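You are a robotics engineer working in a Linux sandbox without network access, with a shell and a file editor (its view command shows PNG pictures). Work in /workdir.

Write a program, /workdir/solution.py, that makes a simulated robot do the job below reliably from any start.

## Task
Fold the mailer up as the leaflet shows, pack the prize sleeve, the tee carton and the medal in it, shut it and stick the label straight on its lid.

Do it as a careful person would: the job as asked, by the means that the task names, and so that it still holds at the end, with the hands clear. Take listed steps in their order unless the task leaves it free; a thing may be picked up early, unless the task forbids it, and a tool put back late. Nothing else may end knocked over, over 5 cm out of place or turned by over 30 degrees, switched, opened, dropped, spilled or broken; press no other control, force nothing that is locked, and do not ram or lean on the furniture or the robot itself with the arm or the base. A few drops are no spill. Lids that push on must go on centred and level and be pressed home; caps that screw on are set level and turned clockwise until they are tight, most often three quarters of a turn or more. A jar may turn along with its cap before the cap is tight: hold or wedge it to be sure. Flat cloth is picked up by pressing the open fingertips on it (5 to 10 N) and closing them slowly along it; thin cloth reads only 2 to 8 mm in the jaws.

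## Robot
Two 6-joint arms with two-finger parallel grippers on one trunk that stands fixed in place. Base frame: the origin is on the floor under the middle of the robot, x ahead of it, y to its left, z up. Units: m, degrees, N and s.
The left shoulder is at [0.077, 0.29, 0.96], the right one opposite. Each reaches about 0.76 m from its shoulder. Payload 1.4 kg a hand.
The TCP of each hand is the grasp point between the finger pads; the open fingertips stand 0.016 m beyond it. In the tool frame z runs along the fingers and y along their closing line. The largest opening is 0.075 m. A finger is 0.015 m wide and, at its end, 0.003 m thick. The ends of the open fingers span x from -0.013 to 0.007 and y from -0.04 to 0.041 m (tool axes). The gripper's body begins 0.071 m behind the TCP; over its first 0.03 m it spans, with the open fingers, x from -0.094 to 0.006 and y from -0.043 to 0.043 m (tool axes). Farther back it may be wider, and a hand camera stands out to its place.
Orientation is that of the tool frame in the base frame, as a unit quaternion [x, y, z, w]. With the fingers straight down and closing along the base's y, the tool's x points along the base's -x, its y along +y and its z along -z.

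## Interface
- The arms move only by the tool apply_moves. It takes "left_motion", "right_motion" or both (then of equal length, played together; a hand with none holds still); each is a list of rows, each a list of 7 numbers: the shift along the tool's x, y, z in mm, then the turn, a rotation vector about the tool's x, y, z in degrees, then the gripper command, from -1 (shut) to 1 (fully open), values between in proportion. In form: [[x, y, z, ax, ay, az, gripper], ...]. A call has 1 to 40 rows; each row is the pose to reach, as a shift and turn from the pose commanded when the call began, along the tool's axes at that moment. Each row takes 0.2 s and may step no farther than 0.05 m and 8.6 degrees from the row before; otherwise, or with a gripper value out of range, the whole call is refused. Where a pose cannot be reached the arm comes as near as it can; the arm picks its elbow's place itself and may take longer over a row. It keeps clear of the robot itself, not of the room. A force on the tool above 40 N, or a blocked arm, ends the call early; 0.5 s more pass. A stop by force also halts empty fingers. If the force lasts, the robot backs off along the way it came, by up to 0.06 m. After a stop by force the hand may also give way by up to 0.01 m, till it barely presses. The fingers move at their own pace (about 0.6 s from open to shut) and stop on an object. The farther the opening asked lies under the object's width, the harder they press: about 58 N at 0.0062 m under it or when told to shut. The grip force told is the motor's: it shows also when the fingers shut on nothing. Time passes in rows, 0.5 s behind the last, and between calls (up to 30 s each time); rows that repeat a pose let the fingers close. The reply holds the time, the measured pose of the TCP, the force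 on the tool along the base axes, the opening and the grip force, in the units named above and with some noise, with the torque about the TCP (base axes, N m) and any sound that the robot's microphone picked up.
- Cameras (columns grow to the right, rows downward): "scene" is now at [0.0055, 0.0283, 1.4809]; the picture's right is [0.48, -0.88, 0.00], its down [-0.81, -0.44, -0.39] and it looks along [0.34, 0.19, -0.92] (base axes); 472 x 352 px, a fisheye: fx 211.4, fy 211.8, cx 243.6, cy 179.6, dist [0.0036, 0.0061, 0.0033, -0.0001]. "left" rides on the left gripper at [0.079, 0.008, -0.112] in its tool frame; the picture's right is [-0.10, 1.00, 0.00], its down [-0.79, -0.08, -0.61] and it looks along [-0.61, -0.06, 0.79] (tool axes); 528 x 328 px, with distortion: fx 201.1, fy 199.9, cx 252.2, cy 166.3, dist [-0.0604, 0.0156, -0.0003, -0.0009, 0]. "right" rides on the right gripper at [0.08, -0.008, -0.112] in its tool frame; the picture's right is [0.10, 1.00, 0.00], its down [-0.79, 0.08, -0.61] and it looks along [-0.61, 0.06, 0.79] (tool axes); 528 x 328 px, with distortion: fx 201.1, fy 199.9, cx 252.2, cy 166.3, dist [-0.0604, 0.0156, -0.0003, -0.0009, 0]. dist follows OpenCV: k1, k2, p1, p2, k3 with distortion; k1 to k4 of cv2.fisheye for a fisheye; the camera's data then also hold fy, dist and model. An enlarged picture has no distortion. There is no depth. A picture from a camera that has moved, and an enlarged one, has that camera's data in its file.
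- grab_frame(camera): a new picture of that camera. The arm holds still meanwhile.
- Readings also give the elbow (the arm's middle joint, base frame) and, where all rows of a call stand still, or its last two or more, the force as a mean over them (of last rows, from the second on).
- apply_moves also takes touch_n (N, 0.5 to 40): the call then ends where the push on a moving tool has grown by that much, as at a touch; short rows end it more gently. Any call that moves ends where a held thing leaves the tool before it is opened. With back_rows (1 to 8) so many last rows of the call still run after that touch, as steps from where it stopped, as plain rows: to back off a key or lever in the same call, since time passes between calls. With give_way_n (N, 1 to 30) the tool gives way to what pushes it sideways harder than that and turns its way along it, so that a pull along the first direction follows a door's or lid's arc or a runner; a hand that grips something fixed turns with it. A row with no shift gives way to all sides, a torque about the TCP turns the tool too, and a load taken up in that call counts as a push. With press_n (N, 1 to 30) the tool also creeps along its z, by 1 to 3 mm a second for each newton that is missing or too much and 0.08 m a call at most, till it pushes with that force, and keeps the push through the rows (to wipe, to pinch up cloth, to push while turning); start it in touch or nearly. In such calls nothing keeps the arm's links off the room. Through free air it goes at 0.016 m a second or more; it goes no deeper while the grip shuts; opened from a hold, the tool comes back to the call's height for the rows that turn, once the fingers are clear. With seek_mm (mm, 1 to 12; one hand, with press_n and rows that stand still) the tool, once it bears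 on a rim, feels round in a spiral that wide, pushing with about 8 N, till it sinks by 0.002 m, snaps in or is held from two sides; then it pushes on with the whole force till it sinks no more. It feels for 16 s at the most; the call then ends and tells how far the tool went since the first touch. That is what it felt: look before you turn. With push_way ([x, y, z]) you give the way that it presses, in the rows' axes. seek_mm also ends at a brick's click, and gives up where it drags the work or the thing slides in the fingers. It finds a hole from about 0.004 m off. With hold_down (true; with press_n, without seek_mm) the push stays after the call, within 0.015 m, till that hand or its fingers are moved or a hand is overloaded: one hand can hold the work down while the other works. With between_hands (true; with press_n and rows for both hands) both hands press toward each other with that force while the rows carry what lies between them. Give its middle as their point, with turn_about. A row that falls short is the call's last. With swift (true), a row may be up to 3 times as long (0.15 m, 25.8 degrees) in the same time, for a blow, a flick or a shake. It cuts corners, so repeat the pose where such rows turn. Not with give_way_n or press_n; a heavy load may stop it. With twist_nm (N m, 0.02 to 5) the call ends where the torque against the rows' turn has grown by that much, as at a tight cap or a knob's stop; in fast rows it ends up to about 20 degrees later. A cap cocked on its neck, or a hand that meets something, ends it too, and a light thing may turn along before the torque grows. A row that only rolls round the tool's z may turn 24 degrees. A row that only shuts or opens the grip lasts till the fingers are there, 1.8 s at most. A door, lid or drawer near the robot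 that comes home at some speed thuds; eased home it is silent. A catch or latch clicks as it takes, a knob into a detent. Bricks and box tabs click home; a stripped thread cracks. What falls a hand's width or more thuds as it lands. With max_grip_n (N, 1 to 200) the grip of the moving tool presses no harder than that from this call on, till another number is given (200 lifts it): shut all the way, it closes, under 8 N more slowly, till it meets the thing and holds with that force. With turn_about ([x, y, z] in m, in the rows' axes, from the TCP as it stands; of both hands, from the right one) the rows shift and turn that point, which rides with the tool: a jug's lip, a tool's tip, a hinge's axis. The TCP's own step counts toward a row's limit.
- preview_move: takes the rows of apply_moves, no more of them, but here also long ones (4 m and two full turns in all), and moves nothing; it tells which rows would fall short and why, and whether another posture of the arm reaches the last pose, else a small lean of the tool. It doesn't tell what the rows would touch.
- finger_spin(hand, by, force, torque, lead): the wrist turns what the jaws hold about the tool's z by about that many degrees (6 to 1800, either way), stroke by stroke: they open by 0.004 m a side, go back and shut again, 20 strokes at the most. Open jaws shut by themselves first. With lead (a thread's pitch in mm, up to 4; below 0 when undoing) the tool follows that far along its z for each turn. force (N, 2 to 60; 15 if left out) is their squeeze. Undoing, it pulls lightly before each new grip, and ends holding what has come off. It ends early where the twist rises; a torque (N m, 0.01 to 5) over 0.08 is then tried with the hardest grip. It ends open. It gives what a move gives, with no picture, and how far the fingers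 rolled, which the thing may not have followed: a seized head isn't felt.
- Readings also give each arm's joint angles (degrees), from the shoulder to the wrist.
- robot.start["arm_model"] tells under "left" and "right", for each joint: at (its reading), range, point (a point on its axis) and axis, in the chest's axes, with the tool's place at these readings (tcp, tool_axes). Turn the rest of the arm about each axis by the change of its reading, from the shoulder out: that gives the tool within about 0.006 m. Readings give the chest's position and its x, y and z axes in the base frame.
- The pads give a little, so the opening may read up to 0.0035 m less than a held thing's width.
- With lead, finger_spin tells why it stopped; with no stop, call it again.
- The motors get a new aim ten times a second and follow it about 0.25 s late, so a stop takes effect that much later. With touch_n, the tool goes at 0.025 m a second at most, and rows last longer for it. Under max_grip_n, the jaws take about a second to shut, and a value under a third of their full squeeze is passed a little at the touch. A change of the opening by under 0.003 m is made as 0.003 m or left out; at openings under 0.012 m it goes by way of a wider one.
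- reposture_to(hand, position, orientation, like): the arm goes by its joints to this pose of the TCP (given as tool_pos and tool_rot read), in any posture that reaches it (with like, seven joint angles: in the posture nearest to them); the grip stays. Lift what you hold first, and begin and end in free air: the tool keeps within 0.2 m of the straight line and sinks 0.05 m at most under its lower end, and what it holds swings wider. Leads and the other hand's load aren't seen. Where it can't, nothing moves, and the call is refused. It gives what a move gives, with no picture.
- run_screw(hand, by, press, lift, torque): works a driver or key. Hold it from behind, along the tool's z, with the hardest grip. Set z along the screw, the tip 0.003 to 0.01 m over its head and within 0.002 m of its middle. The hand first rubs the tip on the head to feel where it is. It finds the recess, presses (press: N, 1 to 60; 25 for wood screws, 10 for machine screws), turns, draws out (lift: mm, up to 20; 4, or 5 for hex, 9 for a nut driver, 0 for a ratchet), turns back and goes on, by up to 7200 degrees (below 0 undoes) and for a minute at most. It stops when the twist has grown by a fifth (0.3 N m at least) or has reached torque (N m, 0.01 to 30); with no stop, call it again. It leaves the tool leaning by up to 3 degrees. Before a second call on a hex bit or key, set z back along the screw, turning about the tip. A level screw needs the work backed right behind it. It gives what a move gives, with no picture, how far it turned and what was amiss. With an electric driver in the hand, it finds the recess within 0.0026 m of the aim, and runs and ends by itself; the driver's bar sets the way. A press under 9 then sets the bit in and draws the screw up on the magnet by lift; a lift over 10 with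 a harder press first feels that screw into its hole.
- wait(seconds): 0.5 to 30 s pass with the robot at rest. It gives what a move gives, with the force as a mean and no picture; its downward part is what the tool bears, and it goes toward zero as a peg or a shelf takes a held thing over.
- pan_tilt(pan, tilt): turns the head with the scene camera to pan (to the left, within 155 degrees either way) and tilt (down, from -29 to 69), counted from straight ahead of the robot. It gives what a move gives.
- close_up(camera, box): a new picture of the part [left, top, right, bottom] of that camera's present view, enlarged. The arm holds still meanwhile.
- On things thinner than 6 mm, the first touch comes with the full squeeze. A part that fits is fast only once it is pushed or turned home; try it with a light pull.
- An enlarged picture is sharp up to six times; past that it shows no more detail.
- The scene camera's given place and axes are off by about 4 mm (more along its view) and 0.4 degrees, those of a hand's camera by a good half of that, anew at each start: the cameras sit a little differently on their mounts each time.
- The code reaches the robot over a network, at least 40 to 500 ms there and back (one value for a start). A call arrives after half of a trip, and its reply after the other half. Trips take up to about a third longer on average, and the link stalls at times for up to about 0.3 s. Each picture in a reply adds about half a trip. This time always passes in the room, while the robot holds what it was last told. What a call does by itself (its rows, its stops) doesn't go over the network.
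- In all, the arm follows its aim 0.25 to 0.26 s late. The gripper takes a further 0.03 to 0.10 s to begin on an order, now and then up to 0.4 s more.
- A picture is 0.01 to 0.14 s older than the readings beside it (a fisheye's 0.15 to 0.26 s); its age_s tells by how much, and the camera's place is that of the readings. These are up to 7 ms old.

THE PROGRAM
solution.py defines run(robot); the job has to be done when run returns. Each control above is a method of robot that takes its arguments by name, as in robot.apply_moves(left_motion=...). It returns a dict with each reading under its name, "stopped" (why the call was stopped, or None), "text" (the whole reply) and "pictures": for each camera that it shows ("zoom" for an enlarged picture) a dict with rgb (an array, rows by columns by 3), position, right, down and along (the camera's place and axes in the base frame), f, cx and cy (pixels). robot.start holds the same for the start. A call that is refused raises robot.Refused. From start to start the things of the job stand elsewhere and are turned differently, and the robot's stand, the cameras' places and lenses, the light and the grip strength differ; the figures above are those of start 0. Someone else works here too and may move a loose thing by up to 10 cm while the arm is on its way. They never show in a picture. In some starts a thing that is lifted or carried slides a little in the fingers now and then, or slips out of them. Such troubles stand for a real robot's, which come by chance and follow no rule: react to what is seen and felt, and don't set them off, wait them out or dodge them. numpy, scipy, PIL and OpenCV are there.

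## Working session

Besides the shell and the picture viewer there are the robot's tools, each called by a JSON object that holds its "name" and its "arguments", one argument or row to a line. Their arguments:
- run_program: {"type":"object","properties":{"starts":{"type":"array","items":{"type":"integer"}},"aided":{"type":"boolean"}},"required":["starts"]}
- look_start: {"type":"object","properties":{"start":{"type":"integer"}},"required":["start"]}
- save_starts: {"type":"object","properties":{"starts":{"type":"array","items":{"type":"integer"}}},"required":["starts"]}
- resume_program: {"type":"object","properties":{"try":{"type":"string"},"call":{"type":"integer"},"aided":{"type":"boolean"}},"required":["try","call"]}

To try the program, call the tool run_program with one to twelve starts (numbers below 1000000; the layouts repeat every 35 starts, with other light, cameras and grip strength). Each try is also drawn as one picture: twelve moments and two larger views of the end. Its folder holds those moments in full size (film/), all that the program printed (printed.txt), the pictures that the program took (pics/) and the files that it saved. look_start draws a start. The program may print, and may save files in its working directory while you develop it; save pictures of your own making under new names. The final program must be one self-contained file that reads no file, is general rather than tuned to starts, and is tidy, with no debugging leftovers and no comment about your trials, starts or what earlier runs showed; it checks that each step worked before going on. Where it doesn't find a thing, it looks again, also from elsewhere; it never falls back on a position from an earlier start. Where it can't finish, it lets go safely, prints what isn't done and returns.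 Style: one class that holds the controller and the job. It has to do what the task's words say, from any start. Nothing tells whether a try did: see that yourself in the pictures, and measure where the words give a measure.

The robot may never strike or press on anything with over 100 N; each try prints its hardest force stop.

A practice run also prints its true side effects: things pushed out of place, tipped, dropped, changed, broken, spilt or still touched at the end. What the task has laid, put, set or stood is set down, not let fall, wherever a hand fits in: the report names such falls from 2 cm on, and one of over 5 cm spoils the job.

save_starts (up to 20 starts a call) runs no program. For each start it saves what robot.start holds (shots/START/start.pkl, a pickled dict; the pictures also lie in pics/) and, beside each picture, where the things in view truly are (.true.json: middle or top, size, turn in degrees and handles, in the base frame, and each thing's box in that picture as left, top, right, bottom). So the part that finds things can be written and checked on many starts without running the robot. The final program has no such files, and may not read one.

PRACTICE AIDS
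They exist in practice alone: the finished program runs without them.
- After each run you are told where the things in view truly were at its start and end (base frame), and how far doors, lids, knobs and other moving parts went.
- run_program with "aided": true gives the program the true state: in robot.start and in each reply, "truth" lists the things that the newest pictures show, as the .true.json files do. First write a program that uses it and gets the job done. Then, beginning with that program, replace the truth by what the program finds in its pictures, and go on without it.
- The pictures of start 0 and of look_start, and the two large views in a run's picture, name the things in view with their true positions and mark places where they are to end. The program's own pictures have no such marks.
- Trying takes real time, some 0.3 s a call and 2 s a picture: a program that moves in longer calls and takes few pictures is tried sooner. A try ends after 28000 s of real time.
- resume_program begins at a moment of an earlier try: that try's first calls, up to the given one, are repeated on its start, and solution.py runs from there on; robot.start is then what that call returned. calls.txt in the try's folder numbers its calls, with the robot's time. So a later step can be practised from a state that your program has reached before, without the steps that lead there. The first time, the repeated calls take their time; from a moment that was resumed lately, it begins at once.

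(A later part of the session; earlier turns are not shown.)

```bash
cd /workdir && cat src/d_control.py src/e_calib.py src/f_look.py src/z_dev.py src/x1.py; cat dev/mk2
```

```text
class MailerJob:
    """The arms' controller and the job. A step that goes wrong raises RuntimeError and is tried again."""

    FRICTION = np.array([0.15, 0.25, 0.3, 0.22, 0.22, 0.2])  # degrees by which each joint trails its command

    def __init__(self, robot):
        self.robot, self.reply, self.clicks = robot, robot.start, 0
        self.errors = {hand: ERROR_MEAN.copy() for hand in HANDS}
        self.sent = {hand: self.read(hand) for hand in HANDS}
        self.joints = {hand: inverse(hand, *self.sent[hand]) for hand in HANDS}
        self.aim = {hand: (*self.actual(hand), self.width(hand), np.array(TIP), np.zeros(3)) for hand in HANDS}
        self.heading = {hand: np.zeros(6) for hand in HANDS}
        self.trim = {hand: np.zeros(6) for hand in HANDS}
        self.scene, self.scene_error = None, np.zeros(6)
        self.box, self.things, self.stations = None, {}, {}
        self.folds = {crease(panel, hand): 0.0 for panel in list(PANELS)[1:] for hand in HANDS}
        self.table, self.leaflet = None, None

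    # ------------------------------------------------------------ readings

    def call(self, control, **arguments):
        reply = getattr(self.robot, control)(**arguments)
        self.clicks += 'click' in reply['text']
        if 'left_tool_pos' in reply:
            self.reply = reply
        return reply

    def read(self, hand):
        tool = Rotation.from_quat(self.reply[f'{hand}_tool_rot']).as_matrix()
        return np.array(self.reply[f'{hand}_tool_pos']) * 1000 - TABLE, tool

    def width(self, hand):
        return self.reply[f'{hand}_width'] * 1000

    def error(self, hand, q, count=ARM_ERRORS):
        return error_basis(hand, q)[:, :count] @ self.errors[hand][:count]

    def actual(self, hand):
        tcp, tool = self.read(hand)
        error = self.error(hand, inverse(hand, tcp, tool))
        return tcp + error[:3], matrix_of(error[3:]) @ tool

    def where(self, hand, tip=TIP, place=None):
        """Where a point of the tool is, in the frame that the hand's poses are given in."""
        tcp, tool = self.actual(hand)
        point = tcp + tool @ np.multiply(tip, (1, SIDE[hand], 1))
        return to_local(self.box if place is None else place, point) * (SIDE[hand], 1, 1)

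    def spheres(self, hand, q=None):
        """Balls that make up the hand and its arm."""
        tcp, tool, pivots, _ = forward(hand, inverse(hand, *self.actual(hand)) if q is None else q)
        centres, radii = hand_spheres(self.width(hand))
        arm = through(pivots[1:5], 50)
        return np.vstack([centres @ tool.T + tcp, arm]), np.r_[radii, [50] * len(arm)]

    # ------------------------------------------------------------ motion

    def joints_for(self, hand, tcp, tool, tip, force):
        """Joint command that truly puts the tool at a pose and has its soft joints push with a force."""
        error = self.error(hand, inverse(hand, tcp, tool))
        error = self.error(hand, inverse(hand, tcp - error[:3], matrix_of(-error[3:]) @ tool))
        q = inverse(hand, tcp - error[:3], matrix_of(-error[3:]) @ tool)
        tcp, tool, pivots, axes = forward(hand, q)
        q += np.cross(axes, tcp + tool @ tip - pivots) @ force / STIFFNESS
        goal, low, high = forward(hand, q)[0], JOINT_RANGE[0] + 1, JOINT_RANGE[1] - 1
        for _ in range(3 * int(((q < low) | (q > high)).any())):  # at a joint's limit the tool leans, but keeps its place
            q = np.clip(q, low, high)
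            tcp, _, pivots, axes = forward(hand, q)
            q[:3] += np.degrees(np.linalg.solve(np.cross(axes, tcp - pivots)[:3].T, goal - tcp))
        return np.clip(q, low, high)

    def rows_for(self, aims, step, swing):
        """Joint commands and openings that take each hand straight through its aims, all hands in step."""
        rows = {hand: [] for hand in aims}
        for goals in zip(*aims.values()):
            legs = {hand: (self.aim[hand], goal) for hand, goal in zip(aims, goals)}
            count = max(max(norm(b[0] - a[0]) / step, norm(vector_of(a[1].T @ b[1])) / swing, norm(b[4] - a[4]) / 6)
                        for a, b in legs.values())
            for hand, (a, b) in legs.items():
                for share in np.linspace(0, 1, int(count) + 2)[1:]:
                    tcp, _, width, tip, force = (p + (q - p) * share for p, q in zip(a, b))
                    tool = a[1] @ matrix_of(vector_of(a[1].T @ b[1]) * share)
                    rows[hand].append((self.joints_for(hand, tcp, tool, tip, force), width))
                self.aim[hand] = b
        return rows

    def motion(self, hand, rows):
        """Tool poses to send for these rows, with a lead for the joints' friction."""
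        poses = []
        for q, width in rows:
            self.heading[hand] = np.clip(self.heading[hand] + (q - self.joints[hand]) * 5, -1, 1)
            self.joints[hand] = q
            poses.append((*forward(hand, q + self.trim[hand] + self.FRICTION * self.heading[hand])[:2], width))
        return poses

    def send(self, rows, hold=0, **options):
        """Play rows in as many calls as they need. A stop drops both hands' commands, so both are sent anew."""
        queue = {hand: self.motion(hand, part + part[-1:] * hold) for hand, part in rows.items()}
        while any(queue.values()):
            origin, motions, taken = dict(self.sent), {hand: [] for hand in queue}, []
            for index, poses in enumerate(zip(*queue.values())):
                legs = {hand: (*self.sent[hand], tcp - self.sent[hand][0], vector_of(self.sent[hand][1].T @ tool), width)
                        for hand, (tcp, tool, width) in zip(queue, poses)}
                count = 1 + int(max(max(norm(leg[2]) / 49, norm(leg[3]) / 8.5) for leg in legs.values()))
                if len(taken) + count > 40:
                    break
                taken += [index] * count
                for hand, (tcp, tool, shift, swing, width) in legs.items():
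                    for share in np.linspace(0, 1, count + 1)[1:]:
                        self.sent[hand] = tcp + shift * share, tool @ matrix_of(swing * share)
                        motions[hand].append(np.r_[(self.sent[hand][0] - origin[hand][0]) @ origin[hand][1],
                                                   vector_of(origin[hand][1].T @ self.sent[hand][1]),
                                                   np.clip(width / 37.5 - 1, -1, 1)].tolist())
            reply = self.call('apply_moves', **{f'{hand}_motion': motions[hand] for hand in queue}, **options)
            done = taken[-1] + 1
            if reply['stopped'] or 'out of reach' in reply['text']:
                self.sent.update({hand: self.read(hand) for hand in HANDS
                                  if reply['stopped'] or f'{hand} hand out of reach' in reply['text']})
            if reply['stopped']:
                if 'left the tool' not in reply['text']:
                    raise RuntimeError(f'a move was stopped ({reply["stopped"]})')
                row = re.search(r'stopped in row (\d+)', reply['text'])
                done = taken[min(int(row[1]), len(taken)) - 1 if row else -1]
                length = max(map(len, queue.values()))
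                for hand in set(HANDS) - set(queue):
                    queue[hand] = self.motion(hand, [(self.joints[hand], self.aim[hand][2])]) * length
            queue = {hand: poses[done:] for hand, poses in queue.items()}

    def move(self, hand, *poses, place=None, step=30, swing=8, **options):
        """Take a hand through poses in straight lines."""
        place = self.box if place is None else place
        self.send(self.rows_for({hand: [placed(hand, pose, place) for pose in poses]}, step, swing), **options)

    def settle(self, hand):
        """In free air: trim the command until the readings show the hand where it should be."""
        for _ in range(3):
            if norm(self.read(hand)[0] - forward(hand, self.joints[hand])[0]) < 1.5:
                return
            self.trim[hand] = np.clip(self.trim[hand] + 0.8 * (self.joints[hand] - inverse(hand, *self.read(hand))), -2, 2)
            self.send({hand: [(self.joints[hand], self.aim[hand][2])]}, hold=1)

    def route(self, hand, goal, load):
        """A way through joint space to the goal that keeps hand and load off everything on the table."""
        start, others = inverse(hand, *self.aim[hand][:2]), self.spheres(OTHER[hand])
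        card = cKDTree(outline_points(mailer_solids(self.box, self.folds))) if self.box is not None else None
        things = {name: place for name, place in self.things.items() if name in SIZES}

        def cost(keys):
            path = through([start, *keys, goal], 5)
            balls, frames = [self.spheres(hand, q) for q in path], [forward(hand, q)[:2] for q in path]
            tcp, tool = (np.array(part) for part in zip(*frames))
            centres = np.vstack([part[0] for part in balls] + [tcp + 20 * tool[..., 2]])
            radii = np.concatenate([part[1] for part in balls] + [[load] * len(path)])
            gaps = [centres[:, 2], (norm(centres[:, None] - others[0]) - others[1]).min(1)]
            gaps += [cuboid_distance(place, SIZES[name], centres) for name, place in things.items()]
            gaps += [card.query(centres)[0] - 4] if card else []
            gaps += [self.leaflet.query(centres[:, :2])[0]] if self.leaflet else []
            crowding = np.maximum(18 + radii - np.min(gaps, 0), 0) ** 2
            return len(path) + crowding.sum() / 10 + np.maximum(-reach_margin(hand, tcp, tool), 0).sum() * 10

        options = [[]]
        if cost([]) > np.max(abs(goal - start)) / 5 + 8:
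            ends, random = [forward(hand, q)[:2] for q in (start, goal)], np.random.default_rng(0)
            for _ in range(50):
                detour = random.uniform((-90, -40, 0), (30, 160, 140)) * (1, -SIDE[hand], 1)
                options.append([inverse(hand, tcp + detour * random.uniform(0.2, 1, 3), tool) for tcp, tool in ends])
        return through([start, *min(options, key=cost), goal], 12)

    def travel(self, hand, pose, place=None, load=0, exact=True):
        """Take a hand to a pose in free air; load is the radius of what it carries."""
        aim = placed(hand, pose, self.box if place is None else place)
        if norm(aim[0] - self.aim[hand][0]) + norm(vector_of(aim[1].T @ self.aim[hand][1])) + abs(aim[2] - self.aim[hand][2]) < 1:
            return
        path = self.route(hand, inverse(hand, *aim[:2]), load)
        self.send(self.rows_for({hand: [(*forward(hand, q)[:2], *aim[2:]) for q in path]}, 48, 8.3), hold=1)
        if norm(self.read(hand)[0] - self.sent[hand][0]) > 8:  # the robot's idea of the command has parted from ours
            self.sent[hand], self.trim[hand] = self.read(hand), np.zeros(6)
            self.move(hand, pose, place=place, hold=1)
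        if exact:
            self.settle(hand)

    def park(self, *hands):
        for hand in hands:
            self.travel(hand, PARKED, ROBOT, exact=False)

    def wait(self, seconds):
        self.call('wait', seconds=seconds)

    # ------------------------------------------------------------ pictures

    def camera(self, source, picture):
        """A picture with its camera's place corrected, and the point that the correction turns about."""
        if source == 'scene':
            pivot, error = picture['position'] * 1000 - TABLE, self.scene_error
        else:
            pivot, error = self.read(source)[0], self.error(source, inverse(source, *self.read(source)), None)
        rot = matrix_of(error[3:])
        position = pivot + error[:3] + rot @ (picture['position'] * 1000 - TABLE - pivot)
        axes = {axis: rot @ picture[axis] for axis in ('right', 'down', 'along')}
        return dict(picture, position=(position + TABLE) / 1000, **axes), pivot + error[:3]

    def view(self, source, points, margin, pitch=1.0):
        """A new top view around these points, from the scene camera (enlarged) or a hand's camera."""
        picture = self.scene if source == 'scene' else self.call('grab_frame', camera=source)['pictures'][source]
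        camera = self.camera(source, picture)[0]
        flat = shadow(camera['position'] * 1000 - TABLE, points)
        flat = np.clip(flat, np.min(points, 0)[:2] - 150, np.max(points, 0)[:2] + 150)
        low, high = flat.min(0) - margin, flat.max(0) + margin
        if source == 'scene':
            pixels = project(camera, [(x, y, 0) for x in np.linspace(low[0], high[0], 3) for y in (low[1], high[1])])
            box = np.clip([pixels.min(0), pixels.max(0) + 1], 0, picture['rgb'].shape[1::-1]).astype(int)
            camera = self.camera(source, self.call('close_up', camera=source, box=box.ravel().tolist())['pictures']['zoom'])[0]
        centres, radii = (np.concatenate(part) for part in zip(*map(self.spheres, HANDS)))
        return top_view(camera, (low + high) / 2, np.max(high - low) / 2, pitch, (centres, radii * 1.15 + 4))

    # ------------------------------------------------------------ calibration

    def camera_error(self, view, pivot, spread):
        """Shift and turn of a camera that lay its view on the flat blank, their covariance, and how well they do."""
        blank = mailer_solids(self.box, {})

        def seen(error):
            rot = matrix_of(error[3:])
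            return [[((face - pivot - error[:3]) @ rot + pivot, printed) for face, printed in solid] for solid in blank]

        return fit(view, colour_map(view, 'mailer'), seen, np.zeros(6), spread, (30, 20, 12, 7, 4, 2.5, 1.5))

    def calibration_poses(self, hand, count):
        """Poses well above the things from which the hand sees the blank and that tell most about the arm."""
        random, (centres, radii) = np.random.default_rng(0), hand_spheres(75)
        blank = to_world(self.box, [(x * s, y, 0) for s in (-1, 1) for x, y in ((200, 0), (110, -95), (115, 160), (55, 245))])
        middle = to_local(ROBOT, blank.mean(0)) * (SIDE[hand], 1, 1)
        options = []
        for _ in range(2500):
            rot = facing(*random.uniform((-170, -35, -25), (20, 45, 45)))
            pose = Pose(middle + random.uniform((-80, -160, 90), (200, 60, 150)), rot, 75)
            tcp, tool = placed(hand, pose, ROBOT)[:2]
            balls = centres @ tool.T + tcp
            x, y, z = ((blank - tcp) @ tool - CAMERA_MOUNT).T
            ahead, upward = 0.79 * z - 0.61 * x, 0.79 * x + 0.61 * z
            in_view = (abs(y) < 1.25 * ahead) & (abs(upward) < 0.8 * ahead) & (upward + 0.8 * abs(y) > 0.15 * ahead)
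            if in_view.sum() >= 5 and reach_margin(hand, tcp, tool) > 7 and (balls[:, 2] - radii).min() > 88 \
                    and (self.leaflet.query(balls[:, :2])[0] - radii).min() > 30:
                options.append((pose, error_basis(hand, inverse(hand, tcp, tool))))
        chosen, covariance, noise = [], np.diag(ERROR_SPREAD ** 2), np.diag([1, 1, 1, 0.06, 0.06, 0.06])
        for _ in range(min(count, len(options))):
            pose, basis = options.pop(np.argmax([np.linalg.det(b @ covariance @ b.T + noise) for _, b in options]))
            covariance -= covariance @ basis.T @ np.linalg.solve(basis @ covariance @ basis.T + noise, basis @ covariance)
            chosen.append(pose)
        return sorted(chosen, key=lambda pose: atan(pose.rot[0, 0], -pose.rot[1, 0]))

    def calibrate(self, hand):
        """Learn the arm's errors from its camera's views of the flat blank."""
        information = np.diag(ERROR_SPREAD ** -2)
        evidence, used, before = information @ ERROR_MEAN, 0, self.box
        for pose in self.calibration_poses(hand, 9):
            self.travel(hand, pose, ROBOT, exact=False)
            view = self.view(hand, outline_points(mailer_solids(self.box, {})), 40)
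            basis = error_basis(hand, inverse(hand, *self.read(hand)))
            expected = basis @ self.errors[hand]
            error, covariance, matched = self.camera_error(view, self.read(hand)[0] + expected[:3], [20] * 3 + [6] * 3)
            if matched > 0.6:
                weight = basis.T @ np.linalg.inv(covariance + np.diag([0.4] * 3 + [0.12] * 3) ** 2)
                information, evidence = information + weight @ basis, evidence + weight @ (expected + error)
                self.errors[hand], used = np.linalg.solve(information, evidence), used + 1
        self.park(hand)
        self.watch()
        if used < 5 or norm((self.box - before) * (1, 1, 3)) > 3:
            raise RuntimeError('the blank was not seen well, or was moved meanwhile')

    def feel_table(self, hand):
        """Set the hand's height by pressing its fingertips lightly on the blank."""
        spot = to_local(ROBOT, to_world(self.box, 20 * Y)) * (SIDE[hand], 1, 1) + CARD * Z
        pose = Pose(spot, facing(-90, 20), 0, (7, 0, 16))
        self.travel(hand, shifted(pose, 25 * Z), ROBOT)
        heights = []
        for force in (5, 11, 5):
            self.move(hand, shifted(pose, force=down(force)), place=ROBOT, step=5, hold=2)
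            heights.append(self.where(hand, pose.tip, ROBOT)[2] - CARD)
        self.heights = heights
        self.move(hand, pose, shifted(pose, 60 * Z), place=ROBOT)
        self.park(hand)

    # ------------------------------------------------------------ finding things

    def overview(self):
        """Top view of the whole table."""
        self.scene = self.call('grab_frame', camera='scene')['pictures']['scene']
        centres, radii = (np.concatenate(part) for part in zip(*map(self.spheres, HANDS)))
        return top_view(self.camera('scene', self.scene)[0], (480, 0), 640, 3, (centres, radii * 1.15 + 4))

    def watch(self, **doubts):
        """Measure the mailer's place and folds; doubts give the ranges of folds that are not known roughly."""
        view = self.view('scene', outline_points(mailer_solids(self.box, self.folds)), 35)
        colour = colour_map(view, 'mailer')
        place = search(view, colour, lambda p: mailer_solids(p, self.folds), self.box, self.box[2] + np.arange(-12, 13, 4), 4)
        self.box, _, self.matched = fit(view, colour, lambda p: mailer_solids(p, self.folds), place, (20, 20, 10))

    def survey(self):
        self.call('pan_tilt', pan=0, tilt=60)
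        self.park(*sorted(HANDS, key=lambda hand: SIDE[hand] * self.read(hand)[0][1]))
        view = self.overview()
        self.box = search(view, colour_map(view, 'mailer'), lambda p: mailer_solids(p, {}), np.array([480, 0]), range(-180, 180, 8), 4)
        white = (colour_map(view, 'label') * view.seen > 0.5) & (view.corner[0] + np.arange(len(view.seen)) * view.pitch > 500)
        _, parts, stats, _ = cv2.connectedComponentsWithStats(np.uint8(white))
        self.leaflet = cKDTree(view.corner + view.pitch * np.argwhere(parts == 1 + stats[1:, 4].argmax())[:, ::-1])
        self.watch()
        view = self.view('scene', outline_points(mailer_solids(self.box, {})), 35)
        self.scene_error = self.camera_error(view, view.eye, [4, 4, 6, 0.4, 0.4, 0.4])[0]



# ================================================================ development only
import pickle, time, traceback, os
np.set_printoptions(precision=1, suppress=True, linewidth=220)
LOG = open('log.txt', 'w')
def log(*a): print(*a, file=LOG, flush=True)
SHORT = {'front wall': 'front', 'back wall': 'back', 'lid': 'lid', 'tuck flap': 'flap'}
for _s in HANDS:
    for _k, _v in {'outer wall': 'outer', 'wall top': 'top', 'inner wall': 'inner', 'front ear': 'front ear', 'back ear': 'back ear', 'lid wing': 'wing'}.items(): SHORT[f'{_s} {_k}'] = f'{_s} {_v}'
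def abbr(n): return {'front': 'F', 'back': 'B', 'lid': 'L', 'flap': 'T'}.get(n) or n[0].upper() + ''.join(w[0] for w in n.split()[1:])
class Dev(MailerJob):
    n = 0; truth = {}; npic = 0
    def say(self, *a): log(f'[{self.n} {self.reply["time_s"]:.0f}s]', *a)
    def call(self, control, **k):
        try: r = super().call(control, **k)
        except Exception as e:
            self.say('REFUSED', str(e)[:300]); raise
        self.n += 1
        if control in ('apply_moves', 'wait'):
            for line in r['text'].split('\n'):
                key = line.split(':')[0]
                if not (key.startswith(('time_s', 'left_', 'right_', 'chest', 'head pan', 'truth', 'stops so far')) or 'joints allow' in key): self.say('  !', line[:200])
        if r.get('pictures') and control in ('grab_frame', 'close_up'):
            self.truth = {t['name']: t for t in r.get('truth') or []}
            pic = dict(next(iter(r['pictures'].values()))); pic['rgb'] = cv2.imencode('.png', pic['rgb'][:, :, ::-1])[1]
            with open(f'p_{self.n:04d}.pkl', 'wb') as f:
                pickle.dump(dict(source=k['camera'], control=control, picture=pic, reply={a: b for a, b in self.reply.items() if a not in ('pictures', 'arm_model', 'text')}, truth=self.truth, state=self.state(False)), f)
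        return r
    def state(self, full=True):
        s = {k: v for k, v in self.__dict__.items() if k not in ('robot', 'reply', 'scene', 'truth', 'leaflet')}
        if full and self.leaflet is not None: s['leaflet'] = self.leaflet.data[::7].round().astype(np.int16)
        return s
    def settle(self, hand):
        e0 = self.read(hand)[0] - forward(hand, self.joints[hand])[0]; n = self.n; super().settle(hand)
        if self.n > n + 1: self.say('settle', hand, e0, '->', self.read(hand)[0] - forward(hand, self.joints[hand])[0])
    def camera_error(self, view, pivot, spread):
        r = super().camera_error(view, pivot, spread); self.say('cam', r[0], 'sd', np.sqrt(np.diag(r[1]))[:3], round(r[2], 2), 'lag', [self.read(h)[0] - forward(h, self.joints[h])[0] for h in HANDS]); return r
    def feel_table(self, hand):
        super().feel_table(hand); self.say('feel', hand, np.array(self.heights))
def run(robot):
    t0 = time.time(); j = Dev(robot); j.survey(); j.say(j.box, j.matched, j.truth.get('mailer'))
    j.overview(); T = dict(j.truth)
    for n in ('prize sleeve', 'tee carton', 'medal', 'label'):
        if n in T: j.view('scene', [np.array(T[n]['centre']) * 1000 - TABLE], 110)
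    for h in HANDS:
        try: j.calibrate(h)
        except RuntimeError as e: j.say(e)
        j.say(j.box, j.matched, j.errors[h] * np.r_[[1] * 6, [10] * 4, [1] * 11]); j.feel_table(h)
    for n, h in (('prize sleeve', 'left'), ('tee carton', 'left'), ('medal', 'right'), ('label', 'right')):
        if n in T:
            p = np.array(T[n]['centre']) * 1000 - TABLE; yaw = atan(p[1] + 300 * SIDE[h], p[0] - 60) - 90
            j.travel(h, Pose((0, -30, 125 if n == 'label' else 95), facing(-90, 28), 72), (p[0], p[1], yaw)); j.view(h, [p], 120)
    j.say('real', time.time() - t0)
#!/bin/bash
cd /workdir/src; cat [a-w]_*.py z_dev.py "$@" > ../solution.py
```

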